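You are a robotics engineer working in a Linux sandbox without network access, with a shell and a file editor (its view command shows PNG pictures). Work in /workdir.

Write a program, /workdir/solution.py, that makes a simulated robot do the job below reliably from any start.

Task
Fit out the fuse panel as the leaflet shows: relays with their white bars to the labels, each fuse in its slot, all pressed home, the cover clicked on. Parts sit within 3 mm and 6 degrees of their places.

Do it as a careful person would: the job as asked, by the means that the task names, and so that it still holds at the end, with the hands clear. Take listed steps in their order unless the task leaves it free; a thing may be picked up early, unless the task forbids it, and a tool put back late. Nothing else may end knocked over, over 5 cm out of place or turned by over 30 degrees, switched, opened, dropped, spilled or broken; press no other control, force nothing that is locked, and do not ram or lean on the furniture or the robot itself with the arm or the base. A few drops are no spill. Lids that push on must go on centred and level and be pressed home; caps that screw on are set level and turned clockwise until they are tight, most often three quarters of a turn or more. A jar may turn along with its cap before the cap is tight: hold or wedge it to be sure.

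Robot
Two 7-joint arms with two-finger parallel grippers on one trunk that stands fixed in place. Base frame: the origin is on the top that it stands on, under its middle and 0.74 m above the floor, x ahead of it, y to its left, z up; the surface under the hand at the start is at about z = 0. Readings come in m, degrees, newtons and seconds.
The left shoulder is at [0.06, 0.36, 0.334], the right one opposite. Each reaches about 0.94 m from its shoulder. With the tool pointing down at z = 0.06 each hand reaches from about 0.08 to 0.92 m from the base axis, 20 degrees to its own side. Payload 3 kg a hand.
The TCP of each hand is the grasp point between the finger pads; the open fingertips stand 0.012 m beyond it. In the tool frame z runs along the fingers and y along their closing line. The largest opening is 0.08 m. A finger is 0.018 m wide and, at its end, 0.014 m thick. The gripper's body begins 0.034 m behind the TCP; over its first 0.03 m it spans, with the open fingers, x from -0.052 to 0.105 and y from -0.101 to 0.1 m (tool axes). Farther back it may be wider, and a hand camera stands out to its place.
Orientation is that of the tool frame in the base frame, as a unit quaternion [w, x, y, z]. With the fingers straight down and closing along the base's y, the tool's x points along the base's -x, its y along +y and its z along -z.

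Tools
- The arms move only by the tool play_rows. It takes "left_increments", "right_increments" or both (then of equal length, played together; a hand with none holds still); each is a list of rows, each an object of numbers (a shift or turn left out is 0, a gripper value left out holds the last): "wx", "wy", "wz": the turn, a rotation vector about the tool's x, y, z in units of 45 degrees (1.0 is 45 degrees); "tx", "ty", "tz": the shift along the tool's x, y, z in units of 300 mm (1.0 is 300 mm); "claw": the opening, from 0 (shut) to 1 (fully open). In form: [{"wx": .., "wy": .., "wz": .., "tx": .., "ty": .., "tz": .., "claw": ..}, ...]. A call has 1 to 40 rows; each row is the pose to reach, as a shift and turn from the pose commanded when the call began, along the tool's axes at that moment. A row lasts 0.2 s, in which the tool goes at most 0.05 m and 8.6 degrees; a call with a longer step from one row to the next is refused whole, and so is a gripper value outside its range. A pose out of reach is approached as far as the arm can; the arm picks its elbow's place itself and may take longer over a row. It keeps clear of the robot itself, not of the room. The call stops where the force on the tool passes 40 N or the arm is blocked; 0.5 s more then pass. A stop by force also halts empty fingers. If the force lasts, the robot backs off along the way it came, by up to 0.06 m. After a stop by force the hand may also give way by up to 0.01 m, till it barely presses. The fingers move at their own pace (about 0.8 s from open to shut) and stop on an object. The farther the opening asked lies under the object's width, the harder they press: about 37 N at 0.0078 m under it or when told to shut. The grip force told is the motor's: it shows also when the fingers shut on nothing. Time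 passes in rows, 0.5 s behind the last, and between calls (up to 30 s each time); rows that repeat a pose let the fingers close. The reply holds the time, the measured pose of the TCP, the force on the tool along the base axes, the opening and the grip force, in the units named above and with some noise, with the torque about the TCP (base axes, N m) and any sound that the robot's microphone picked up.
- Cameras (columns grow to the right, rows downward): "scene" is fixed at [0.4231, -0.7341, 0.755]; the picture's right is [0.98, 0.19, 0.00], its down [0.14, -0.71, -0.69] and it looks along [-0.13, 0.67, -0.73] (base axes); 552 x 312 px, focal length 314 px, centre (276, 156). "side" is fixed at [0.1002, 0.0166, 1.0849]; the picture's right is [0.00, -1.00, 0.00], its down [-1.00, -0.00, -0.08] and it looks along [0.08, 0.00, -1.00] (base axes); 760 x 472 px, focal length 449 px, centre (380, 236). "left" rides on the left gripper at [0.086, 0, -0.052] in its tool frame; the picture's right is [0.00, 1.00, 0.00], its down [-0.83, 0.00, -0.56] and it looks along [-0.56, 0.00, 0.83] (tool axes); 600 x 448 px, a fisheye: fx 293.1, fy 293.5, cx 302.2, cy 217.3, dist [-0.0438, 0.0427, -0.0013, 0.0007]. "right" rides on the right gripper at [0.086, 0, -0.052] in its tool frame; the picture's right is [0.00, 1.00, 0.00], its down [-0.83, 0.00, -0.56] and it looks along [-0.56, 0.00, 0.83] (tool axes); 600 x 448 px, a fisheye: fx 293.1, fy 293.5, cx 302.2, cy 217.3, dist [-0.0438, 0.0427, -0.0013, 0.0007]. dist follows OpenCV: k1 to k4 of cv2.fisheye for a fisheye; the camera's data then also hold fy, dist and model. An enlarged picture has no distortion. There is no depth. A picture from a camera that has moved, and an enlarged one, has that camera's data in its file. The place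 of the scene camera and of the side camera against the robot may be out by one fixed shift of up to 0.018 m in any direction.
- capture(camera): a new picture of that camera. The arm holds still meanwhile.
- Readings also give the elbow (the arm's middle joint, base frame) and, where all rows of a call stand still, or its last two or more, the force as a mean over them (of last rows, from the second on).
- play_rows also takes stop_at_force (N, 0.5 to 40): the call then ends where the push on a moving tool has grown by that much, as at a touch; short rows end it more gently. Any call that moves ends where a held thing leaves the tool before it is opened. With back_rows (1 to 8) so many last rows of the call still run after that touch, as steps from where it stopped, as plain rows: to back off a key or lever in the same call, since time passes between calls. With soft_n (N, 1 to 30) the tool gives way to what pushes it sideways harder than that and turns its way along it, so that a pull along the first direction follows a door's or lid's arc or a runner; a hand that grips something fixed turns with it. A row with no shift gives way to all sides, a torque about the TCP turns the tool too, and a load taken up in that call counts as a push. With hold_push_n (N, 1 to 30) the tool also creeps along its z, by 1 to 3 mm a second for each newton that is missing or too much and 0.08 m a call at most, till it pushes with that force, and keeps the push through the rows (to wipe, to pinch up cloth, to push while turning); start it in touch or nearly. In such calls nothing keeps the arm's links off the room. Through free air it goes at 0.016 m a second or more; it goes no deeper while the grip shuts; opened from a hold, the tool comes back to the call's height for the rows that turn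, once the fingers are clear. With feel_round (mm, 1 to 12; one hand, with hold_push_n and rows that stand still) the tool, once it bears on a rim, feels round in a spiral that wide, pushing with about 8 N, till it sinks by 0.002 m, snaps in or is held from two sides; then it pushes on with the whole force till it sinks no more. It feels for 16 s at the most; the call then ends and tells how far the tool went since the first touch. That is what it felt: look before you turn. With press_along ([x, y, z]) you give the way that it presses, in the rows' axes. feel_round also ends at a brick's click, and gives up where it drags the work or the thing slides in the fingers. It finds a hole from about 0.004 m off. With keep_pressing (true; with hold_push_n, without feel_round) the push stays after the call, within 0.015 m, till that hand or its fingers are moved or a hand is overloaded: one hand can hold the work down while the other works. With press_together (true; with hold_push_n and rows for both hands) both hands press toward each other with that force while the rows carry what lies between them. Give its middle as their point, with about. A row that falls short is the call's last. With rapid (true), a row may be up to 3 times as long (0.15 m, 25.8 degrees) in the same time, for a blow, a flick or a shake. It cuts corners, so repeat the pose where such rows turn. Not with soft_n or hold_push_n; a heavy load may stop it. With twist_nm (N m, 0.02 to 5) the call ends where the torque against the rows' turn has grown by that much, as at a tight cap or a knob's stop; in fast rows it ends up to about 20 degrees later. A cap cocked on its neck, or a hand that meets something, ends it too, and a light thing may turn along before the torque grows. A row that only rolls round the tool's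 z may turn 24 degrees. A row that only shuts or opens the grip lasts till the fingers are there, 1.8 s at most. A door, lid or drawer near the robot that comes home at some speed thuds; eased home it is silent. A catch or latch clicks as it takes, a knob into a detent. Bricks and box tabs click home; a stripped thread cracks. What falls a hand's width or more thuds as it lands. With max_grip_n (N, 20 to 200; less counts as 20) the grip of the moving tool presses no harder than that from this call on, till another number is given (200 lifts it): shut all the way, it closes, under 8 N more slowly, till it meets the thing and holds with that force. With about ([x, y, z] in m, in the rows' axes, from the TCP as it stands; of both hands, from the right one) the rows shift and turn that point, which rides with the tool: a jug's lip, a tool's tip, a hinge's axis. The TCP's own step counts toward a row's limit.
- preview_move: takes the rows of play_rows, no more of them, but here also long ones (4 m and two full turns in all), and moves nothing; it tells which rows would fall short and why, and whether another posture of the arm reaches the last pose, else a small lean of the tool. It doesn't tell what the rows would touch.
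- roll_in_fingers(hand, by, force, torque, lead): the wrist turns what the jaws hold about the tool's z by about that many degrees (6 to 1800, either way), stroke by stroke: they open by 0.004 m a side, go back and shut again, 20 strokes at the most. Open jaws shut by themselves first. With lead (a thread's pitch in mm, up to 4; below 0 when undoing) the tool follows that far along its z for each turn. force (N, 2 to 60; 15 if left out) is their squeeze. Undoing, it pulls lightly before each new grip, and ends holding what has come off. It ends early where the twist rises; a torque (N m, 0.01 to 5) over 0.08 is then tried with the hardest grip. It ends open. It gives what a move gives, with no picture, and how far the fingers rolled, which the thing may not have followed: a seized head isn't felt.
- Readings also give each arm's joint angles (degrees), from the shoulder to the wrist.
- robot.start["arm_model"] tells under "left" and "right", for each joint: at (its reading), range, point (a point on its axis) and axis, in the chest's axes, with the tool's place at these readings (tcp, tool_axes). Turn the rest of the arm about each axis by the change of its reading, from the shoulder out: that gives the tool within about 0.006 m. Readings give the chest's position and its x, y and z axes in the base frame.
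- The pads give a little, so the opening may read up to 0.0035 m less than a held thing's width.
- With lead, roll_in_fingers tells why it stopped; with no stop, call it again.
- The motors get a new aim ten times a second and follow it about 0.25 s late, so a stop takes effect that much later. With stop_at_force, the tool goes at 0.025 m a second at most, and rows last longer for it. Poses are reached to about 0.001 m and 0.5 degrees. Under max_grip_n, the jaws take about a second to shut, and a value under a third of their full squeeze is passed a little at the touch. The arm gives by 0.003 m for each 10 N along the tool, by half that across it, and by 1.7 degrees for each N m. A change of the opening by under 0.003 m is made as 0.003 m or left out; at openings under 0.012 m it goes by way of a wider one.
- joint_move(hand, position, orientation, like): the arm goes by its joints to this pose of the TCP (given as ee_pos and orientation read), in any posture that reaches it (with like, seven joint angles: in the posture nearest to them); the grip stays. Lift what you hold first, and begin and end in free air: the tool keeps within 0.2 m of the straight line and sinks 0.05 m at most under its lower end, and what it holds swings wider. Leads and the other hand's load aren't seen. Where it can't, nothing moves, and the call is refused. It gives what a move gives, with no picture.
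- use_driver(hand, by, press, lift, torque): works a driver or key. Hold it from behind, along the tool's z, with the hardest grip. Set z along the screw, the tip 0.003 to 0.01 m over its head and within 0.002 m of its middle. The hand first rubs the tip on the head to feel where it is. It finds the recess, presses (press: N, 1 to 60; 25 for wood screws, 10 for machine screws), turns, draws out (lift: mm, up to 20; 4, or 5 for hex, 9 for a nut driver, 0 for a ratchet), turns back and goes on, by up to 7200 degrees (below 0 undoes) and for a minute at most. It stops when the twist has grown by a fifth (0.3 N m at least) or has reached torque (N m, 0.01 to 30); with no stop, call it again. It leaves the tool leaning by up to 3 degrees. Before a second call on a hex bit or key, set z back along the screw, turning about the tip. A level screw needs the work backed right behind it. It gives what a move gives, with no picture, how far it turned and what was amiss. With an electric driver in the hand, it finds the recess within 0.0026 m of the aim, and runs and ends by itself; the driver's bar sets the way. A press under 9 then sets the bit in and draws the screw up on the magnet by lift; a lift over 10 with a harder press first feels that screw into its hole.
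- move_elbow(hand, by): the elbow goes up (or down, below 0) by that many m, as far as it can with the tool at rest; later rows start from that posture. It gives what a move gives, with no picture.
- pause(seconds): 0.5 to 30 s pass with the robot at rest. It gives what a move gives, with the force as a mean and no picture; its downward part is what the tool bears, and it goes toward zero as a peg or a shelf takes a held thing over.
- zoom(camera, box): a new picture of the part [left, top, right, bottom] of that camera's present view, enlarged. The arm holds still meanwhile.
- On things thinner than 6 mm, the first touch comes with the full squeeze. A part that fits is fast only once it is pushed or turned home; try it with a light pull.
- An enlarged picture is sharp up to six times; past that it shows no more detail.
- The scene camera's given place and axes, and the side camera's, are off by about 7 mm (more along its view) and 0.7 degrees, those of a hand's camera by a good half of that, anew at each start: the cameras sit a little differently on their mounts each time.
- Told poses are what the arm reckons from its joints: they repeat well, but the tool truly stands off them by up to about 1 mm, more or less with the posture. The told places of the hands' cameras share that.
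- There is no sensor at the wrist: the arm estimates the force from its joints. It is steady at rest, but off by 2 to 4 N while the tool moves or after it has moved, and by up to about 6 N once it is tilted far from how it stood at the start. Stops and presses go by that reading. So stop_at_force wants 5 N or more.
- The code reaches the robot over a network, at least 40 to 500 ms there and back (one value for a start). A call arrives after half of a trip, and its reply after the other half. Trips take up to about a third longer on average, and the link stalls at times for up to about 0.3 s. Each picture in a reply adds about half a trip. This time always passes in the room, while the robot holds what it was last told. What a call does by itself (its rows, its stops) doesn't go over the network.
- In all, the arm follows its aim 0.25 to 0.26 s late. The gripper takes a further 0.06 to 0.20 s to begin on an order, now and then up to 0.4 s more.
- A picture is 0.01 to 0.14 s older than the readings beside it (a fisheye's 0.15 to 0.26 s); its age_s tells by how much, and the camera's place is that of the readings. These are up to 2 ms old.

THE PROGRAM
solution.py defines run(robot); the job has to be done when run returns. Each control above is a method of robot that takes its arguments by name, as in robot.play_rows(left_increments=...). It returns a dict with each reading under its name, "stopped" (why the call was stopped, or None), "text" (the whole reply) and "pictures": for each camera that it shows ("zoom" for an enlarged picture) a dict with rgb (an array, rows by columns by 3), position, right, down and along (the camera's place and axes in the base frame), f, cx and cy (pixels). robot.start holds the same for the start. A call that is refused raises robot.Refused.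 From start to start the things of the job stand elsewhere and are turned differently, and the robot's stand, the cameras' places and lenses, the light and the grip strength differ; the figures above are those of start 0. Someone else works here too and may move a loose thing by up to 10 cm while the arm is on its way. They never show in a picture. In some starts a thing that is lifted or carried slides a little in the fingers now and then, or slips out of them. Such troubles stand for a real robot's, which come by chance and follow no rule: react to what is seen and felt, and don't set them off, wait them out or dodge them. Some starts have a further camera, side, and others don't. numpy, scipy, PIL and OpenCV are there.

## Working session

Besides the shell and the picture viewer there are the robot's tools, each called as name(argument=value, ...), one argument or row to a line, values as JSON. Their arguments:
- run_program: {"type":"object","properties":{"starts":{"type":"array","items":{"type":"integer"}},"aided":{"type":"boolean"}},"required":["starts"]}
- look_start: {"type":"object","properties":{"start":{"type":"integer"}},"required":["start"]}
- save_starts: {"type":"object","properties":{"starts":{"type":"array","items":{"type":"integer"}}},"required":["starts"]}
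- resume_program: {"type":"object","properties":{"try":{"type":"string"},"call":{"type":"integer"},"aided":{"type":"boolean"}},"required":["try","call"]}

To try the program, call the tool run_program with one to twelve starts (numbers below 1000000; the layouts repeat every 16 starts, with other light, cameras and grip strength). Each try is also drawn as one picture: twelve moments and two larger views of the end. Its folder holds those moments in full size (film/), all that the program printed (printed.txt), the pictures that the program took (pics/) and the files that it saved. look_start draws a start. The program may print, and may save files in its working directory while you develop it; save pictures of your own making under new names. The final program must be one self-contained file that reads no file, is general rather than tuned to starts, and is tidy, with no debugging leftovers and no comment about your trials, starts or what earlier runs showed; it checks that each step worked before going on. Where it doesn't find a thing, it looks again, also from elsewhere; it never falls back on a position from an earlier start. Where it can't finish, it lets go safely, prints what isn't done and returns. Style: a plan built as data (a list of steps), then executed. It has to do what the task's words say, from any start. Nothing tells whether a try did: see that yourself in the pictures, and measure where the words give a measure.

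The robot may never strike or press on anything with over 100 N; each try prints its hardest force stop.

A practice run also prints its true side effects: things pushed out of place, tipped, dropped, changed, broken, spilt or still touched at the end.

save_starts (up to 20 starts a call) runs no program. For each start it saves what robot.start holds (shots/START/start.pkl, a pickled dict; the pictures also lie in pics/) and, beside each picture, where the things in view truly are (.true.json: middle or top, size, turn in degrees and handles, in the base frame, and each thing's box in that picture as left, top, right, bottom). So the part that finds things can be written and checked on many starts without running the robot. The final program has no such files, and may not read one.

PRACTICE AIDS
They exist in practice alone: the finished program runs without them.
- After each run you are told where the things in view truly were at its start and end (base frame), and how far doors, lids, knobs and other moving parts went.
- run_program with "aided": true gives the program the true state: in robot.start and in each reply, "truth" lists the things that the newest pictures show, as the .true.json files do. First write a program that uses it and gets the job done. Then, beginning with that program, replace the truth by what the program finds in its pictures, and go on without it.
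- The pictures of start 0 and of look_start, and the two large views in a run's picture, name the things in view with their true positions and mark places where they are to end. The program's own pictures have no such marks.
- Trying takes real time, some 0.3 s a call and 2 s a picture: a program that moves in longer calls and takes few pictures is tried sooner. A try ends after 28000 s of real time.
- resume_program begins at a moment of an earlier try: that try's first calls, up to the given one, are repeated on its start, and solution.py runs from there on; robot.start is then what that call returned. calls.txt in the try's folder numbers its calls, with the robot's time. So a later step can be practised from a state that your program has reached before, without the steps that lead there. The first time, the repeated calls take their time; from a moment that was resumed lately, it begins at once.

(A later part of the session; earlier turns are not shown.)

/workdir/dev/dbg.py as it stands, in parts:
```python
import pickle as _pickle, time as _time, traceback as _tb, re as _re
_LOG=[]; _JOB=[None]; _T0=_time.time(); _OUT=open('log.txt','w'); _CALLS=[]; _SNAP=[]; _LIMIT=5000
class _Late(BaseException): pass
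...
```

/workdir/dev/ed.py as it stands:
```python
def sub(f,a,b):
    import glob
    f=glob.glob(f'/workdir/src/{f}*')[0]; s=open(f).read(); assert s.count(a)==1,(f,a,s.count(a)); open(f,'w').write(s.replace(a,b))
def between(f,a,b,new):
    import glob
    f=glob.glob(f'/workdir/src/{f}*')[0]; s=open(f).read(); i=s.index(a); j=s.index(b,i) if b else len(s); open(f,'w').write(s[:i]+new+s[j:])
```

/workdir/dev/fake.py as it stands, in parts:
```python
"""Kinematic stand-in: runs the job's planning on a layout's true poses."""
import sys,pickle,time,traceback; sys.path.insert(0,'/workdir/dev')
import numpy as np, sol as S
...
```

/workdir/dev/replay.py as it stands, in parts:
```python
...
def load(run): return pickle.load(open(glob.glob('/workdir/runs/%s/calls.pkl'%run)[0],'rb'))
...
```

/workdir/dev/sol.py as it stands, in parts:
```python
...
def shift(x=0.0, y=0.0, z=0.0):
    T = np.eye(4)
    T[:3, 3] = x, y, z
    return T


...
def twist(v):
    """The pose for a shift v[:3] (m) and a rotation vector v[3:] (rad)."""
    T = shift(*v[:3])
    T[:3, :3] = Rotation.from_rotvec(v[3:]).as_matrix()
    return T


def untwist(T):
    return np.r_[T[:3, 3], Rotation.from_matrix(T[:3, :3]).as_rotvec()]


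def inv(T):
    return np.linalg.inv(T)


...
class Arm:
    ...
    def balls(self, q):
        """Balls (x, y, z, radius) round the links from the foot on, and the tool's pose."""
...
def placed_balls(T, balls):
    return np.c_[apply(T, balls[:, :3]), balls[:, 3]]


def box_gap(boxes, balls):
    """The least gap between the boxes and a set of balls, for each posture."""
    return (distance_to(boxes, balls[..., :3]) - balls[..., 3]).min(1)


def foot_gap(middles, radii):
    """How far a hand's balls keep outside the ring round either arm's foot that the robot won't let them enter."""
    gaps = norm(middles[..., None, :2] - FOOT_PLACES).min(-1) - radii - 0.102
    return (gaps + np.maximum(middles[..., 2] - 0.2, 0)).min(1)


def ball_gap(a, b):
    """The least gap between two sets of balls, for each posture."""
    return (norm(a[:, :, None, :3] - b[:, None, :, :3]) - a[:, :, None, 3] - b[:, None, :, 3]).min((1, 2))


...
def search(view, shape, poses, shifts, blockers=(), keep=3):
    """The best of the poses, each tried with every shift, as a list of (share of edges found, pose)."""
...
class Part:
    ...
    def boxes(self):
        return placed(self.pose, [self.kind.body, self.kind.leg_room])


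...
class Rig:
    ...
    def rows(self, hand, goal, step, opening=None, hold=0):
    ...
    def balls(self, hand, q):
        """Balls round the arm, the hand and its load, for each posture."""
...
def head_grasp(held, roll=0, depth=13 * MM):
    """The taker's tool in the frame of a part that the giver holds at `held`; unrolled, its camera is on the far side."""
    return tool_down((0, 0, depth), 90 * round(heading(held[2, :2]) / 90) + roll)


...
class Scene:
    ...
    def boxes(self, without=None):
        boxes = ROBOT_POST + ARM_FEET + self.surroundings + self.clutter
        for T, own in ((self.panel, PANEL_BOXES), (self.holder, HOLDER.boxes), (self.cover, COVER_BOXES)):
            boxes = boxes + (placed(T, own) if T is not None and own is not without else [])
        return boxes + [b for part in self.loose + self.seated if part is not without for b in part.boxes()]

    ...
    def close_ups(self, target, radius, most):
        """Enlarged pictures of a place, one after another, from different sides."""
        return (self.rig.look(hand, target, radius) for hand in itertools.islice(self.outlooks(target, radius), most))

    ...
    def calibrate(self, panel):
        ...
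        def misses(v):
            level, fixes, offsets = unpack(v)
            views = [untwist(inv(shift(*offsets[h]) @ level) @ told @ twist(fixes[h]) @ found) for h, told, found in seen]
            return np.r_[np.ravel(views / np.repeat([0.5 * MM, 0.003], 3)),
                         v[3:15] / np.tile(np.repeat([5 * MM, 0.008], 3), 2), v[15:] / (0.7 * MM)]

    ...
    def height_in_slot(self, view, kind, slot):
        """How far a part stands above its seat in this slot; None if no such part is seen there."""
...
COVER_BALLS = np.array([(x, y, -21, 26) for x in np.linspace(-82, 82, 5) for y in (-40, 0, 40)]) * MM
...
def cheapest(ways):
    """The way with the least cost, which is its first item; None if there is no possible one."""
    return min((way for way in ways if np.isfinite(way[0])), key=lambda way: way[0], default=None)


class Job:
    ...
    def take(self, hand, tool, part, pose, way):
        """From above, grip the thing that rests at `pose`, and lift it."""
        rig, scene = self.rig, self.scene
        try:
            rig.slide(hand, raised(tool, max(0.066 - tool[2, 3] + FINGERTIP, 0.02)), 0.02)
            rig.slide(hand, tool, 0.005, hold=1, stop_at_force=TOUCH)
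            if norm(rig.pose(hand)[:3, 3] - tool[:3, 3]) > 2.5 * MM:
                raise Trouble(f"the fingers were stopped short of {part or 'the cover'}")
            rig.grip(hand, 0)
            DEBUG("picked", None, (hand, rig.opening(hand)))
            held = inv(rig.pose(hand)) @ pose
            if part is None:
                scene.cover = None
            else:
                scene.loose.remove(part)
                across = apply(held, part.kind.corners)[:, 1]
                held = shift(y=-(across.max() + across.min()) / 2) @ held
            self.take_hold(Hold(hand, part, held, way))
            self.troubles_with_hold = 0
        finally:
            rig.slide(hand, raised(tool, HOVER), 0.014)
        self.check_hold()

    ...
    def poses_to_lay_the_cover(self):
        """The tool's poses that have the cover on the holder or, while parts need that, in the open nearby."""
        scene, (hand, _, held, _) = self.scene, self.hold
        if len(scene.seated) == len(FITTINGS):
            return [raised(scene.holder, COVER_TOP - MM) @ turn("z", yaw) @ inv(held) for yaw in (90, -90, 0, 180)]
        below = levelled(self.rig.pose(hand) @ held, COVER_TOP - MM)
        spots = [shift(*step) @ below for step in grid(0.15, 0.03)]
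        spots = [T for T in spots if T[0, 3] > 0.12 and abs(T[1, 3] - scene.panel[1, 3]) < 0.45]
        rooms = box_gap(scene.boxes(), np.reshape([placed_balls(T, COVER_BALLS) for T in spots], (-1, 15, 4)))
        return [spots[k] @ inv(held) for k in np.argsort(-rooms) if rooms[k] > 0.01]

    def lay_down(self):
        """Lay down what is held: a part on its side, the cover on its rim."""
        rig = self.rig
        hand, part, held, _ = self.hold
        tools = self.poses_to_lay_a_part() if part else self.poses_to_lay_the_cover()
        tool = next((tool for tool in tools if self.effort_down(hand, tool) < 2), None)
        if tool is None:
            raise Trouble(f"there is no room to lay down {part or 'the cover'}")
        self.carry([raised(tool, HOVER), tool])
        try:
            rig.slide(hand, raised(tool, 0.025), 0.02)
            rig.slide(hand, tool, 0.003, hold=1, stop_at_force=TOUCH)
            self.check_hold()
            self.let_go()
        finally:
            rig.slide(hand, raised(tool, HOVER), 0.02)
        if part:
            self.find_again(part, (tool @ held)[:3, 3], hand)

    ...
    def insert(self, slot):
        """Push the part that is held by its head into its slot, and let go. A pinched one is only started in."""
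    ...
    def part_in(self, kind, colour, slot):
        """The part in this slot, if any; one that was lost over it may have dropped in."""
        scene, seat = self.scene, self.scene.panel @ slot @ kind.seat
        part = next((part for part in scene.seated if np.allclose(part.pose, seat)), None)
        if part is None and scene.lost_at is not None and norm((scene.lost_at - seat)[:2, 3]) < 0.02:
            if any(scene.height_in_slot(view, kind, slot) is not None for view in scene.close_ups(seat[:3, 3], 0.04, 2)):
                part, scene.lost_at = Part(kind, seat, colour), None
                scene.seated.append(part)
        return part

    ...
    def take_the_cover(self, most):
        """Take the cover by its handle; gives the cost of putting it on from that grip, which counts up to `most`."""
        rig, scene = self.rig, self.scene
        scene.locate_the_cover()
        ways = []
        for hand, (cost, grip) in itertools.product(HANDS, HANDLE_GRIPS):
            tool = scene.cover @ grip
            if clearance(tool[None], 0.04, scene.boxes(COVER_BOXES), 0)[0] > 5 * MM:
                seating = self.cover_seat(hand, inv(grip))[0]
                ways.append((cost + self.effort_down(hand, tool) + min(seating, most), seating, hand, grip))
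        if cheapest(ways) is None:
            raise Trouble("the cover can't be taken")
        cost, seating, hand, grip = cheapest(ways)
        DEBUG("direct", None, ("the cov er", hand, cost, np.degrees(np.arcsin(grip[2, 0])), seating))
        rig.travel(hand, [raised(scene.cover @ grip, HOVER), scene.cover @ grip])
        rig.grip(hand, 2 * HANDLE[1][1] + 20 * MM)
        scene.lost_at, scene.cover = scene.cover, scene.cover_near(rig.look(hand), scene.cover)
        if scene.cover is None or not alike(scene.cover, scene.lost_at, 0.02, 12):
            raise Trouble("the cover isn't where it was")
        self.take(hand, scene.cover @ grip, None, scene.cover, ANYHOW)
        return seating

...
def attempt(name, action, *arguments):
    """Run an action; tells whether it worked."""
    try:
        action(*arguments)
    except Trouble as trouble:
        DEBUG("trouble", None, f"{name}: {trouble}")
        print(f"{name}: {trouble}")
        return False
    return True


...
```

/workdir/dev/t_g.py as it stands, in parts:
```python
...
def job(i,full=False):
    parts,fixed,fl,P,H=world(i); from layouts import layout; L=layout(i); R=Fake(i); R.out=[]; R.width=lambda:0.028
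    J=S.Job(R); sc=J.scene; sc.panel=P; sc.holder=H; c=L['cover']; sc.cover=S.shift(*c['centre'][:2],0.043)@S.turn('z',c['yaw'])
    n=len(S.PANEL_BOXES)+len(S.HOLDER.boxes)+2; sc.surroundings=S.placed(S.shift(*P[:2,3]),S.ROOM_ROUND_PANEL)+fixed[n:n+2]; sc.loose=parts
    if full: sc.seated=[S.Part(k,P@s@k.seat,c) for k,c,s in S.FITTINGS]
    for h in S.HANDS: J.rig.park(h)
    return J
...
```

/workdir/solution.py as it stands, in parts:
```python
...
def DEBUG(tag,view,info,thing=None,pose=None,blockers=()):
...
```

```bash
cd /workdir && for r in 029_start12 029_start28; do echo == $r; awk '/step fit the brown/{exit} /clear the panel/{p=1} p' runs/$r/log.txt | grep -v -E "#[0-9]+ (identify|hover|cover|overview|holder)" | sed -E 's/(right|left) hand would fall short: row 1 \(row 1://; s/\(1 is at the shoulder\)//' | cut -c1-190; done
```

```text
== 029_start12
 136.4 c56 step clear the panel's edge
 136.4 c56 direct (the cov er, right, 0.9371, 30, inf)
 183.8 c64 picked (right, 0.0176)
 197.3 c72 restage (the DRA yellow fuse, right, 6.586, [0.04 -0.14 0.00], None, 0)
 197.3 c72 refused joint_move was refused: it found no way there; nothing moved
 230.6 c74 refused joint_move was refused: it found no way there; nothing moved
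 232.6 c75 refused joint_move was refused: it found no way there; nothing moved
 234.1 c76 refused joint_move was refused: it found no way there; nothing moved
 234.1 c76 refused joint_move was refused: it found no way there; nothing moved
 234.1 c77 refused joint_move was refused: it found no way there; nothing moved
 236.3 c78 refused joint_move was refused: it found no way there; nothing moved
 237.7 c79 refused joint_move was refused: it found no way there; nothing moved
 237.7 c79 refused joint_move was refused: it found no way there; nothing moved
 237.7 c80 refused joint_move was refused: it found no way there; nothing moved
 237.7 c80 refused joint_move was refused: it found no way there; nothing moved
 240.2 c81 refused joint_move was refused: it found no way there; nothing moved
 250.4 c84 refused joint_move was refused: it found no way there; nothing moved
 252.5 c86 refused joint_move was refused: it found no way there; nothing moved
 252.5 c86 refused joint_move was refused: it found no way there; nothing moved
 252.5 c86 refused joint_move was refused: it found no way there; nothing moved
 252.5 c86 trouble clear the panel's edge: no way for the right arm
 252.5 c86 restage (the DRA yellow fuse, right, 9.684, [0.04 -0.14 0.00], None, 0)
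 288.4 c88 refused joint_move was refused: it found no way there; nothing moved
 291.2 c90 refused joint_move was refused: it found no way there; nothing moved
 293.2 c91 refused joint_move was refused: it found no way there; nothing moved
 294.7 c92 refused joint_move was refused: it found no way there; nothing moved
 294.7 c92 refused joint_move was refused: it found no way there; nothing moved
 294.7 c93 refused joint_move was refused: it found no way there; nothing moved
 294.7 c93 refused joint_move was refused: it found no way there; nothing moved
 294.7 c93 refused joint_move was refused: it found no way there; nothing moved
 309.2 c96 refused joint_move was refused: it found no way there; nothing moved
 309.2 c97   preview_move  the arm would meet the robot's body; short by 0.068 m and 17.0 degrees; another posture of the arm reaches the last pose)
 311.4 c98 refused joint_move was refused: it found no way there; nothing moved
 313.1 c99 refused joint_move was refused: it found no way there; nothing moved
 313.1 c99 refused joint_move was refused: it found no way there; nothing moved
 316.5 c100 refused joint_move was refused: it found no way there; nothing moved
 318.5 c102 refused joint_move was refused: it found no way there; nothing moved
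 318.5 c102 refused joint_move was refused: it found no way there; nothing moved
 320.2 c103 refused joint_move was refused: it found no way there; nothing moved
 320.2 c103 trouble clear the panel's edge: no way for the right arm
 320.2 c103 restage (the DRA yellow fuse, right, 12.33, [-0.05 -0.08 0.00], None, 0.08)
 352.6 c104 refused joint_move was refused: it found no way there; nothing moved
 352.6 c105 refused joint_move was refused: it found no way there; nothing moved
 355.5 c106 refused joint_move was refused: it found no way there; nothing moved
 356.9 c107 refused joint_move was refused: it found no way there; nothing moved
 356.9 c107 refused joint_move was refused: it found no way there; nothing moved
 356.9 c108   preview_move  the arm would meet the robot's body; short by 0.027 m and 14.0 degrees; another posture of the arm reaches the last pose)
 356.9 c108 refused joint_move was refused: it found no way there; nothing moved
 356.9 c108 refused joint_move was refused: it found no way there; nothing moved
 356.9 c108 refused joint_move was refused: it found no way there; nothing moved
 356.9 c108 refused joint_move was refused: it found no way there; nothing moved
 356.9 c109 refused joint_move was refused: it found no way there; nothing moved
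 356.9 c109 refused joint_move was refused: it found no way there; nothing moved
 360.9 c110 refused joint_move was refused: it found no way there; nothing moved
 360.9 c110 refused joint_move was refused: it found no way there; nothing moved
 360.9 c111   preview_move  the arm would meet the robot's body; short by 0.03 m and 16.0 degrees; another posture of the arm reaches the last pose)
 360.9 c111 refused joint_move was refused: it found no way there; nothing moved
 360.9 c111 refused joint_move was refused: it found no way there; nothing moved
 360.9 c111 refused joint_move was refused: it found no way there; nothing moved
 366.9 c112 refused joint_move was refused: it found no way there; nothing moved
 369.3 c114 refused joint_move was refused: it found no way there; nothing moved
 371.0 c115 refused joint_move was refused: it found no way there; nothing moved
 372.5 c116 refused joint_move was refused: it found no way there; nothing moved
 372.5 c116 trouble clear the panel's edge: no way for the right arm
 372.5 c116 restage (the DRA yellow fuse, right, 12.03, [0.07 -0.12 0.00], None, 0)
 372.5 c116 refused joint_move was refused: it found no way there; nothing moved
 372.5 c117 refused joint_move was refused: it found no way there; nothing moved
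 372.5 c117 refused joint_move was refused: it found no way there; nothing moved
 405.0 c118 refused joint_move was refused: it found no way there; nothing moved
 405.0 c118 refused joint_move was refused: it found no way there; nothing moved
 405.0 c119 refused joint_move was refused: it found no way there; nothing moved
 405.0 c119 refused joint_move was refused: it found no way there; nothing moved
 405.0 c119 refused joint_move was refused: it found no way there; nothing moved
 405.0 c119 refused joint_move was refused: it found no way there; nothing moved
 405.0 c120 refused joint_move was refused: it found no way there; nothing moved
 405.0 c120 refused joint_move was refused: it found no way there; nothing moved
 405.0 c120 refused joint_move was refused: it found no way there; nothing moved
 414.1 c121 refused joint_move was refused: it found no way there; nothing moved
 416.6 c123   posture (right, (-90, 1, 44, 165, -79, 91, -113), (-57.3, 0.4, 10.9, 165.3, -78.5, 90.5, -113.1))
 416.6 c123 refused joint_move was refused: it found no way there; nothing moved
 418.7 c124   posture (right, (-86, 0, 46, 164, -85, 95, -105), (-53.6, 0.1, 13.5, 164.4, -84.6, 94.6, -104.6))
 418.7 c124 refused joint_move was refused: it found no way there; nothing moved
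 420.8 c125   posture (right, (-85, -0, 48, 164, -88, 97, -100), (-51.8, 0, 14.8, 163.9, -87.5, 96.7, -100.6))
 420.8 c125 refused joint_move was refused: it found no way there; nothing moved
 420.8 c125 trouble clear the panel's edge: no way for the right arm
 420.8 c125 restage (the DRA yellow fuse, right, 12.77, [-0.01 -0.05 0.00], None, 0.08)
 470.1 c142 drag ([0.20 1.00 10.70], -0.0008621)
 473.7 c143 drag ([1.10 3.30 6.60], [-0.01 -0.05 -0.00])
 475.9 c145 restage (the green fuse, left, 3.961, 1.953)
 513.4 c148 refused joint_move was refused: it found no way there; nothing moved
 513.4 c149   preview_move  the arm would meet the robot's body; short by 0.009 m and 1.0 degrees; no clear posture reaches the last pose from here; it does with the tool turned by [7.0, 12.
 513.4 c149 refused joint_move was refused: it found no way there; nothing moved
 513.4 c150   preview_move  the arm would meet the robot's body; short by 0.009 m and 1.0 degrees; no clear posture reaches the last pose from here; it does with the tool turned by [7.0, 12.
 513.4 c150 refused joint_move was refused: it found no way there; nothing moved
 513.4 c151   preview_move  the arm would meet the robot's body; short by 0.009 m and 1.0 degrees; no clear posture reaches the last pose from here; it does with the tool turned by [7.0, 12.
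 513.4 c151 refused joint_move was refused: it found no way there; nothing moved
 513.4 c152   preview_move  the arm would meet the robot's body; short by 0.009 m and 1.0 degrees; no clear posture reaches the last pose from here; it does with the tool turned by [7.0, 12.
 513.4 c152 refused joint_move was refused: it found no way there; nothing moved
 513.4 c153   preview_move  the arm would meet the robot's body; short by 0.009 m and 1.0 degrees; no clear posture reaches the last pose from here; it does with the tool turned by [7.0, 12.
 513.4 c153 trouble clear the panel's edge: no way for the left arm
 513.4 c153 restage (the green fuse, left, 5.367, 2.497)
 558.9 c168   play_rows left hand out of reach, approached as far as the arm can: row 2 (row 2: the arm would meet the robot's body; short by 0.008 m and 0.0 degrees)
 559.9 c169   play_rows left hand out of reach, approached as far as the arm can: row 1 (row 1: the arm would meet the robot's body; short by 0.005 m and 0.0 degrees)
 561.1 c170 trouble clear the panel's edge: the fingers were stopped short of the green fuse
 561.1 c170 restage (the DRA green fuse, left, 5.203, [-0.07 0.12 0.00], 6.993, 0.08)
 601.6 c177 drag ([-1.10 -0.70 8.30], -6.894e-05)
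 609.8 c178 drag ([0.00 -2.80 6.40], [-0.07 0.12 -0.00])
 611.9 c180 restage (the DRA yellow fuse, right, 4.906, [0.07 -0.12 0.00], None, 0)
 611.9 c180 refused joint_move was refused: it found no way there; nothing moved
 644.8 c182 refused joint_move was refused: it found no way there; nothing moved
 646.5 c183 refused joint_move was refused: it found no way there; nothing moved
 647.9 c184 refused joint_move was refused: it found no way there; nothing moved
 653.5 c186 refused joint_move was refused: it found no way there; nothing moved
 655.2 c188 refused joint_move was refused: it found no way there; nothing moved
 655.2 c188 refused joint_move was refused: it found no way there; nothing moved
 656.8 c189 refused joint_move was refused: it found no way there; nothing moved
 658.7 c191   preview_move  the arm would meet the robot's body; short by 0.059 m and 0.0 degrees; another posture of the arm reaches the last pose)
 658.7 c191 trouble clear the panel's edge: no way for the right arm
 658.7 c191 restage (the DRA yellow fuse, right, 4.996, [0.07 -0.12 0.00], None, 0)
 658.7 c191 refused joint_move was refused: it found no way there; nothing moved
 658.7 c192 refused joint_move was refused: it found no way there; nothing moved
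 658.7 c192 refused joint_move was refused: it found no way there; nothing moved
 658.7 c192 refused joint_move was refused: it found no way there; nothing moved
 658.7 c192 refused joint_move was refused: it found no way there; nothing moved
 658.7 c193 refused joint_move was refused: it found no way there; nothing moved
 658.7 c193 refused joint_move was refused: it found no way there; nothing moved
 658.7 c193 refused joint_move was refused: it found no way there; nothing moved
 700.9 c194   posture (right, (-114, 1, 40, 136, -58, 80, -134), (-101.3, 0.6, 27.2, 136, -57.9, 80.4, -134.2))
 703.0 c195 refused joint_move was refused: it found no way there; nothing moved
 703.0 c196 refused joint_move was refused: it found no way there; nothing moved
 705.1 c197 refused joint_move was refused: it found no way there; nothing moved
 706.5 c198 refused joint_move was refused: it found no way there; nothing moved
 712.5 c200 refused joint_move was refused: it found no way there; nothing moved
 714.7 c202 refused joint_move was refused: it found no way there; nothing moved
 717.0 c203 refused joint_move was refused: it found no way there; nothing moved
 717.0 c203 refused joint_move was refused: it found no way there; nothing moved
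 723.7 c204 refused joint_move was refused: it found no way there; nothing moved
 727.7 c206 refused joint_move was refused: it found no way there; nothing moved
 729.8 c207 refused joint_move was refused: it found no way there; nothing moved
 729.8 c207 refused joint_move was refused: it found no way there; nothing moved
 729.8 c207 trouble clear the panel's edge: no way for the right arm
 729.8 c207 restage (the DRA yellow fuse, right, 6.008, [0.05 -0.08 0.00], None, 0)
 776.1 c216 drag ([1.80 -1.60 14.80], 0.0001482)
 781.7 c217 drag ([-0.20 1.70 10.10], [0.05 -0.08 -0.00])
 783.9 c219 restage (the yellow fuse, right, 2.185, 0.8788)
 783.9 c219 refused joint_move was refused: it found no way there; nothing moved
 804.9 c221 refused joint_move was refused: it found no way there; nothing moved
 807.0 c222 refused joint_move was refused: it found no way there; nothing moved
 808.7 c223 refused joint_move was refused: it found no way there; nothing moved
 808.7 c223 refused joint_move was refused: it found no way there; nothing moved
 810.8 c225 refused joint_move was refused: it found no way there; nothing moved
 810.8 c225 refused joint_move was refused: it found no way there; nothing moved
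 810.8 c225 refused joint_move was refused: it found no way there; nothing moved
 817.5 c226 refused joint_move was refused: it found no way there; nothing moved
 817.5 c227 refused joint_move was refused: it found no way there; nothing moved
 819.9 c228 refused joint_move was refused: it found no way there; nothing moved
 821.3 c229 refused joint_move was refused: it found no way there; nothing moved
 837.4 c236 picked (right, 0.0283)
== 029_start28
 130.2 c58 step clear the panel's edge
 130.2 c58 direct (the cov er, right, 1.014, 30, inf)
 176.8 c66 picked (right, 0.0178)
 187.6 c73 restage (the DRA yellow fuse, right, 6.813, [0.04 -0.14 0.00], None, 0)
 187.6 c73 refused joint_move was refused: it found no way there; nothing moved
 220.1 c75 refused joint_move was refused: it found no way there; nothing moved
 221.7 c76 refused joint_move was refused: it found no way there; nothing moved
 223.0 c77 refused joint_move was refused: it found no way there; nothing moved
 223.0 c77 refused joint_move was refused: it found no way there; nothing moved
 223.0 c78 refused joint_move was refused: it found no way there; nothing moved
 224.6 c79 refused joint_move was refused: it found no way there; nothing moved
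 225.6 c80 refused joint_move was refused: it found no way there; nothing moved
 225.6 c80 refused joint_move was refused: it found no way there; nothing moved
 225.6 c81 refused joint_move was refused: it found no way there; nothing moved
 225.6 c81 refused joint_move was refused: it found no way there; nothing moved
 225.6 c81 refused joint_move was refused: it found no way there; nothing moved
 236.2 c84 refused joint_move was refused: it found no way there; nothing moved
 237.9 c86 refused joint_move was refused: it found no way there; nothing moved
 237.9 c86 refused joint_move was refused: it found no way there; nothing moved
 237.9 c86 refused joint_move was refused: it found no way there; nothing moved
 237.9 c86 trouble clear the panel's edge: no way for the right arm
 237.9 c86 restage (the DRA yellow fuse, right, 9.995, [0.04 -0.14 0.00], None, 0)
 237.9 c86 refused joint_move was refused: it found no way there; nothing moved
 237.9 c87   preview_move  the arm would meet the robot's body; short by 0.088 m and 16.0 degrees; another posture of the arm reaches the last pose)
 237.9 c87 refused joint_move was refused: it found no way there; nothing moved
 237.9 c87 refused joint_move was refused: it found no way there; nothing moved
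 237.9 c87 refused joint_move was refused: it found no way there; nothing moved
 276.0 c89 refused joint_move was refused: it found no way there; nothing moved
 277.8 c91 refused joint_move was refused: it found no way there; nothing moved
 277.8 c91 refused joint_move was refused: it found no way there; nothing moved
 279.0 c92 refused joint_move was refused: it found no way there; nothing moved
 289.6 c94 refused joint_move was refused: it found no way there; nothing moved
 289.6 c95   preview_move  the arm would meet the robot's body; short by 0.018 m and 5.0 degrees; another posture of the arm reaches the last pose)
 291.5 c96 refused joint_move was refused: it found no way there; nothing moved
 291.5 c96 refused joint_move was refused: it found no way there; nothing moved
 292.8 c97 refused joint_move was refused: it found no way there; nothing moved
 292.8 c97 refused joint_move was refused: it found no way there; nothing moved
 294.9 c99 refused joint_move was refused: it found no way there; nothing moved
 294.9 c99 refused joint_move was refused: it found no way there; nothing moved
 294.9 c99 refused joint_move was refused: it found no way there; nothing moved
 294.9 c99 trouble clear the panel's edge: no way for the right arm
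 294.9 c99 restage (the DRA yellow fuse, right, 12.45, [-0.05 -0.08 0.00], None, 0.08)
 294.9 c99 refused joint_move was refused: it found no way there; nothing moved
 294.9 c100 refused joint_move was refused: it found no way there; nothing moved
 294.9 c100 refused joint_move was refused: it found no way there; nothing moved
 294.9 c100 refused joint_move was refused: it found no way there; nothing moved
 294.9 c100 refused joint_move was refused: it found no way there; nothing moved
 294.9 c101 refused joint_move was refused: it found no way there; nothing moved
 294.9 c101 refused joint_move was refused: it found no way there; nothing moved
 294.9 c101 refused joint_move was refused: it found no way there; nothing moved
 329.0 c102 refused joint_move was refused: it found no way there; nothing moved
 330.5 c104 refused joint_move was refused: it found no way there; nothing moved
 330.5 c104 refused joint_move was refused: it found no way there; nothing moved
 331.8 c105 refused joint_move was refused: it found no way there; nothing moved
 333.4 c106 refused joint_move was refused: it found no way there; nothing moved
 333.4 c107 refused joint_move was refused: it found no way there; nothing moved
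 335.0 c108 refused joint_move was refused: it found no way there; nothing moved
 335.0 c108 refused joint_move was refused: it found no way there; nothing moved
 339.2 c109 refused joint_move was refused: it found no way there; nothing moved
 341.2 c111 refused joint_move was refused: it found no way there; nothing moved
 342.6 c112 refused joint_move was refused: it found no way there; nothing moved
 343.9 c113 refused joint_move was refused: it found no way there; nothing moved
 343.9 c113 trouble clear the panel's edge: no way for the right arm
 343.9 c113 restage (the DRA yellow fuse, right, 12.79, [-0.01 -0.05 0.00], None, 0.08)
 391.8 c131 drag ([-0.70 2.20 4.50], -0.0004717)
 395.3 c132 drag ([-0.60 3.70 6.80], [-0.01 -0.05 -0.00])
 397.3 c134 restage (the green fuse, left, 4.138, 2.187)
 433.9 c136 refused joint_move was refused: it found no way there; nothing moved
 433.9 c137   preview_move  the arm would meet the other arm; short by 0.012 m and 0.0 degrees; no clear posture reaches the last pose from here; it does with the tool turned by [7.0, 12.0, 
 433.9 c137 refused joint_move was refused: it found no way there; nothing moved
 433.9 c138   preview_move  the arm would meet the other arm; short by 0.012 m and 0.0 degrees; no clear posture reaches the last pose from here; it does with the tool turned by [7.0, 12.0, 
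 433.9 c138 refused joint_move was refused: it found no way there; nothing moved
 433.9 c139   preview_move  the arm would meet the other arm; short by 0.012 m and 0.0 degrees; no clear posture reaches the last pose from here; it does with the tool turned by [7.0, 12.0, 
 433.9 c139 refused joint_move was refused: it found no way there; nothing moved
 433.9 c140   preview_move  the arm would meet the other arm; short by 0.012 m and 0.0 degrees; no clear posture reaches the last pose from here; it does with the tool turned by [7.0, 12.0, 
 433.9 c140 refused joint_move was refused: it found no way there; nothing moved
 433.9 c141   preview_move  the arm would meet the other arm; short by 0.012 m and 0.0 degrees; no clear posture reaches the last pose from here; it does with the tool turned by [7.0, 12.0, 
 433.9 c141 trouble clear the panel's edge: no way for the left arm
 433.9 c141 restage (the DRA green fuse, left, 4.817, [-0.07 0.12 0.00], 5.839, 0.08)
 476.1 c148 drag ([1.10 0.40 6.30], 0.0003118)
 483.9 c149 drag ([3.10 -2.00 5.50], [-0.07 0.12 -0.00])
 486.0 c151 restage (the DRA yellow fuse, right, 5.332, [0.05 -0.08 0.00], None, 0)
 527.5 c158 drag ([-0.40 0.60 6.20], -0.0002242)
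 533.0 c159 drag ([-3.00 4.10 9.00], [0.04 -0.08 -0.00])
 535.0 c161 restage (the yellow fuse, right, 2.449, 0.8477)
 535.0 c161 refused joint_move was refused: it found no way there; nothing moved
 535.0 c162   preview_move  the arm would meet the other arm; short by 0.005 m and 7.0 degrees; another posture of the arm reaches the last pose)
 554.5 c163 refused joint_move was refused: it found no way there; nothing moved
 556.2 c164 refused joint_move was refused: it found no way there; nothing moved
 557.6 c165 refused joint_move was refused: it found no way there; nothing moved
 564.5 c168 refused joint_move was refused: it found no way there; nothing moved
 565.8 c170 refused joint_move was refused: it found no way there; nothing moved
 565.8 c170 refused joint_move was refused: it found no way there; nothing moved
 565.8 c170 refused joint_move was refused: it found no way there; nothing moved
 574.2 c172 refused joint_move was refused: it found no way there; nothing moved
 575.7 c174 refused joint_move was refused: it found no way there; nothing moved
 575.7 c174 refused joint_move was refused: it found no way there; nothing moved
 576.9 c175 refused joint_move was refused: it found no way there; nothing moved
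 595.0 c183 picked (right, 0.0281)
```

```bash
cd /workdir && sed -n 74,82p runs/029_start12/calls.txt | cut -c1-260; cat > dev/t_cramp.py <<'E'
from t_g import *
import glob
J=job(12); rig=J.rig; rows=[]
for run in sorted(glob.glob('/workdir/runs/02[469]_*/calls.pkl')):
    C,_=pickle.load(open(run,'rb'))
    import re
    for name,a,t in C:
        for h in S.HANDS:
            m=re.search(h+r'_joint angles: (\[.*?\])',t)
            if m and (a.get('hand')==h or name=='play_rows'): rows.append((name,h,eval(m.group(1)),run.split('/')[-2]))
for name in ('joint_move','play_rows'):
  for h in S.HANDS:
    R=[r for r in rows if r[0]==name and r[1]==h]; q=np.radians([r[2] for r in R]); b=rig.balls(h,q); arm=b[:,S.ELBOW:]; palm=b[:,S.PALM:S.PALM+len(S.PALM_BALLS)]
    g=np.c_[S.box_gap(S.ARM_FEET+S.ROBOT_POST,arm),S.foot_gap(palm[...,:3],palm[...,3]),S.ball_gap(b[:,:S.UPPER_ARM+1],arm[:,S.WRIST-S.ELBOW:])-0.025]
    print(name,h,len(R),[np.sort(np.unique((g[:,k]*1000).round()))[:7].tolist() for k in range(3)],'q4 max',np.degrees(q[:,3]).max())
print(np.degrees(rig.arm['right'].low),np.degrees(rig.arm['right'].high))
E
cd dev && python3 t_cramp.py
```

```text
74 230.6 s joint_move
75 232.6 s joint_move
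76 234.1 s joint_move
77 234.9 s preview_move
78 236.3 s joint_move
79 237.7 s joint_move
80 238.6 s preview_move
81 240.2 s joint_move
82 246.4 s joint_move
joint_move left 2650 [[-8.0, 1.0, 13.0, 14.0, 15.0, 16.0, 21.0], [2.0, 3.0, 5.0, 7.0, 12.0, 14.0, 15.0], [1.0, 6.0, 20.0, 21.0, 23.0, 26.0, 28.0]] q4 max 171.7
joint_move right 2846 [[13.0, 20.0, 22.0, 23.0, 24.0, 28.0, 31.0], [9.0, 11.0, 13.0, 14.0, 16.0, 17.0, 19.0], [0.0, 4.0, 5.0, 8.0, 12.0, 14.0, 16.0]] q4 max 171.6
play_rows left 7538 [[-25.0, -24.0, -23.0, -10.0, -9.0, -8.0, 1.0], [0.0, 1.0, 2.0, 3.0, 5.0, 6.0, 7.0], [0.0, 5.0, 8.0, 19.0, 21.0, 22.0, 24.0]] q4 max 171.80000000000004
play_rows right 7538 [[3.0, 4.0, 8.0, 9.0, 10.0, 11.0, 12.0], [4.0, 5.0, 6.0, 7.0, 8.0, 9.0, 10.0], [-3.0, 0.0, 3.0, 4.0, 5.0, 7.0, 8.0]] q4 max 173.7
[-164.  -99. -164.    6. -164.  -33. -209.] [164.  99. 164. 174. 164. 179. 119.]
```

```bash
cd /workdir && cat > /tmp/ed2.py <<'E'
import sys; sys.path.insert(0,'/workdir/dev')
from ed import *
between('60','        rooms = box_gap(scene.boxes(), np.reshape','    def lay_down','''        rooms = [(box_gap(scene.boxes(), placed_balls(T, COVER_BALLS)[None])[0], T) for T in spots]
        return [T @ inv(held) for room, T in sorted(rooms, key=lambda pair: -pair[0]) if room > 0.01]

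''')
sub('60','''        cost, seating, hand, grip = cheapest(ways)
        DEBUG("direct", None, ("the cov er", hand, cost, np''','''        _, seating, hand, grip = cheapest(ways)
        DEBUG("direct", None, ("the cov er", hand, cheapest(ways)[0], np''')
sub('60','''    """Run an action; tells whether it worked."""
    try:
        action(*arguments)
    except Trouble as trouble:
        DEBUG("trouble", None, f"{name}: {trouble}")
''','''    """Run an action; tells whether it worked. A fit or a search that has nothing to go on counts as trouble too."""
    try:
        action(*arguments)
    except (Trouble, ValueError) as trouble:
        DEBUG("trouble", None, f"{name}: {trouble}" + ("" if isinstance(trouble, Trouble) else __import__("traceback").format_exc()))
''')
E
python3 /tmp/ed2.py && cat > dev/build.py <<'E'
import glob,sys,re
def source(upto='99'): return ''.join(open(f).read() for f in sorted(glob.glob('/workdir/src/*.py')) if f.split('/')[-1][:2]<=upto)
def final(): return ''.join(l for l in source().splitlines(True) if not l.lstrip().startswith('DEBUG('))
if __name__=='__main__':
    open('/workdir/dev/sol.py','w').write(source()); open('/workdir/dev/final.py','w').write(final())
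    if len(sys.argv)>1: open('/workdir/solution.py','w').write(final() if sys.argv[1]=='final' else source()+'\n'+open(sys.argv[1]).read())
E
cat > dev/lint.py <<'E'
import ast,re,collections,builtins
s=open('/workdir/dev/final.py').read(); t=ast.parse(s)
for k,l in enumerate(s.split('\n'),1):
    if len(l)>120 or l.rstrip()!=l or 'DEBUG' in l: print('line',k,len(l),l.strip()[:70])
words=collections.Counter(re.findall(r'\w+',s))
for n in ast.walk(t):
    if isinstance(n,(ast.FunctionDef,ast.ClassDef)) and words[n.name]<2: print('unused def',n.name)
    if isinstance(n,ast.Attribute) and isinstance(n.ctx,ast.Store) and words[n.attr]<2: print('unused attr',n.attr)
    if isinstance(n,ast.FunctionDef):
        st={x.id for x in ast.walk(n) if isinstance(x,ast.Name) and isinstance(x.ctx,ast.Store)}|{a.arg for a in n.args.args}
        ld={x.id for x in ast.walk(n) if isinstance(x,ast.Name) and isinstance(x.ctx,ast.Load)}
        for v in st-ld-{'_','self'}: print('unused local',n.name,v)
for n in t.body:
    if isinstance(n,ast.Assign):
        for x in ast.walk(n.targets[0]):
            if isinstance(x,ast.Name) and words[x.id]<2: print('unused const',x.id)
loads={x.attr for x in ast.walk(t) if isinstance(x,ast.Attribute) and isinstance(x.ctx,ast.Load)}
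print('write-only',{x.attr for x in ast.walk(t) if isinstance(x,ast.Attribute) and isinstance(x.ctx,ast.Store)}-loads, len(s.split('\n')),'lines')
E
python3 dev/build.py && python3 dev/lint.py
```

```text
line 1134 122 """The taker's tool in the frame of a part that the giver holds at `he
line 1263 122 views = [untwist(inv(shift(*offsets[h]) @ level) @ told @ twist(fixes[
line 2011 121 if any(scene.height_in_slot(view, kind, slot) is not None for view in 
unused def run
unused def __str__
unused local drag scene
write-only set() 2174 lines
```

```bash
cd /workdir && cat > /tmp/ed3.py <<'E'
import sys; sys.path.insert(0,'/workdir/dev')
from ed import *
sub('45','''"""The taker's tool in the frame of a part that the giver holds at `held`; unrolled, its camera is on the far side."""''','''"""The taker's tool in the frame of a part that the giver holds at `held`; unrolled, the cameras are opposite."""''')
sub('50','''            views = [untwist(inv(shift(*offsets[h]) @ level) @ told @ twist(fixes[h]) @ found) for h, told, found in seen]
''','''            views = [untwist(inv(shift(*offsets[h]) @ level) @ told @ twist(fixes[h]) @ found)
                     for h, told, found in seen]
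''')
sub('60','''            if any(scene.height_in_slot(view, kind, slot) is not None for view in scene.close_ups(seat[:3, 3], 0.04, 2)):
''','''            views = scene.close_ups(seat[:3, 3], 0.04, 2)
            if any(scene.height_in_slot(view, kind, slot) is not None for view in views):
''')
sub('60','''        rig, scene = self.rig, self.scene
        part.drags += 1''','''        rig = self.rig
        part.drags += 1''')
E
python3 /tmp/ed3.py && python3 dev/build.py dev/dbg.py && python3 dev/lint.py; sed -i 's/_LIMIT=5000/_LIMIT=7000/' dev/dbg.py; python3 dev/build.py dev/dbg.py; cp -r src src_030; (OMP_NUM_THREADS=1 timeout 560 python3 dev/fake.py "[1,4,13,7]" > v/fakeA.txt 2>&1 &) ; OMP_NUM_THREADS=1 timeout 560 python3 dev/fake.py "[15,5,6,10,14]" > v/fakeB.txt 2>&1; sleep 10; cut -c1-330 v/fakeA.txt v/fakeB.txt
```

```text
unused def run
unused def __str__
write-only set() 2176 lines
1 RDRAyL1.5(5cm,vs4.9) RgrerL0.2 RyelfL0.9 RDRAbR0.6(2cm,vs4.7) RDRAgR0.3(2cm,vs99.0) RblufR0.2 RbrorL2.4 brorR0.6 grerR0.3 grerR0.4 grefR0.6 blufR0.3 yelfR0.4 RDRAoR2.2(14cm,vs7.0) orafR0.3 redfL0.8 RyelfR0.2 yelfR0.6 grefL0.7 blufR0.6 coveR4.1@45 | calls 468 jm 155 short 0 173s
4 RDRAgL2.0(14cm,vs3.8) brorR0.4 grerR0.3 grerL1.9 grefR0.7 blufR1.1 RyelfL1.5 yelfR0.5 orafR0.4 RredfR1.7 redfR0.4 RyelfL2.5 yelfR0.5 RDRAgL0.4(5cm,vs5.3) grefR0.3 RblufR0.4 blufR0.2 coveR0.3@15 | calls 451 jm 160 short 0 114s
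13 RgrefR2.4 brorR2.6 grerL3.1 RDRAgL3.3(9cm,vs6.1) RgrerL2.5 grerR0.6 grefR0.3 blufR0.3 RDRAyR1.7(5cm,vs6.5) yelfR0.9 orafR0.7 RredfL1.8 redfR0.5 RyelfL2.7 yelfR0.6 grefR1.6 blufR1.3 coveR0.6@30 | calls 455 jm 162 short 0 116s
7 RblufL2.2 SHORT:left:clear_the_panels_edge>free:[60, -1, -18, 157, -1, 24, 117] RDRAbR2.1(5cm,vs3.6) brorR1.4 RgrerL2.0 grerR0.5 RgrerL2.0 grerR0.5 grefR0.4 blufR0.4 yelfR0.2 orafR0.5 redfR0.8 RDRAyR0.7(2cm,vs7.1) yelfR0.5 RgrefL0.4 grefR0.4 blufR0.8 coveR0.7@30 | calls 465 jm 176 short 1 109s
15 RDRArL2.5(14cm,vs7.4) RDRAgL0.3(2cm,vs99.0) RbrorL1.2 brorR0.8 grerR0.6 grerR0.6 grefR0.9 RblufL0.4 blufR0.8 yelfR1.1 orafR0.3 redfR1.6 RyelfL1.0 yelfR0.7 RgrefR0.3 grefR0.6 RblufL0.2 blufR0.8 coveR1.3@45 | calls 487 jm 185 short 0 142s
5 RDRArR0.6(2cm,vs99.0) RredfR0.2 brorR2.6 grerL0.8 RgrerL0.9 grerR0.7 grefR0.3 RblufL0.8 blufR0.8 yelfR0.3 RorafR0.2 orafR0.6 redfR0.3 yelfL0.9 RDRAgR1.5(9cm,vs3.9) grefR0.3 RblufL1.6 blufR0.6 coveL0.5@0 | calls 465 jm 162 short 0 146s
6 RbrorL1.6 brorR0.9 grerR0.3 RgrerL1.4 grerR0.7 RDRAgR0.7(5cm,vs4.9) grefR1.1 blufR0.5 yelfR0.9 orafR0.3 RredfR0.2 redfR0.6 RyelfL1.0 yelfR0.4 RgrefL0.5 grefR0.7 RDRAbL0.8(5cm,vs3.9) RblufL0.3 blufR0.7 coveR0.6@30 | calls 497 jm 184 short 0 106s
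10 RbrorL1.4 brorR1.0 grerR0.4 RblufL0.2 RDRAgL3.6(5cm,vs5.9) RgrerL1.4 grerR0.8 grefR2.2 PINCH[-1.  0. -0.] blufR1.3 PINCH[-1.  0. -0.] RyelfL0.8 yelfR1.2 PINCH[-1.  0. -0.] orafR1.3 PINCH[-1.  0.  0.] redfR1.7 yelfR0.3 RgrefR0.2 grefR0.6 blufR0.9 coveR1.4@45 | calls 493 jm 198 short 0 101s
```

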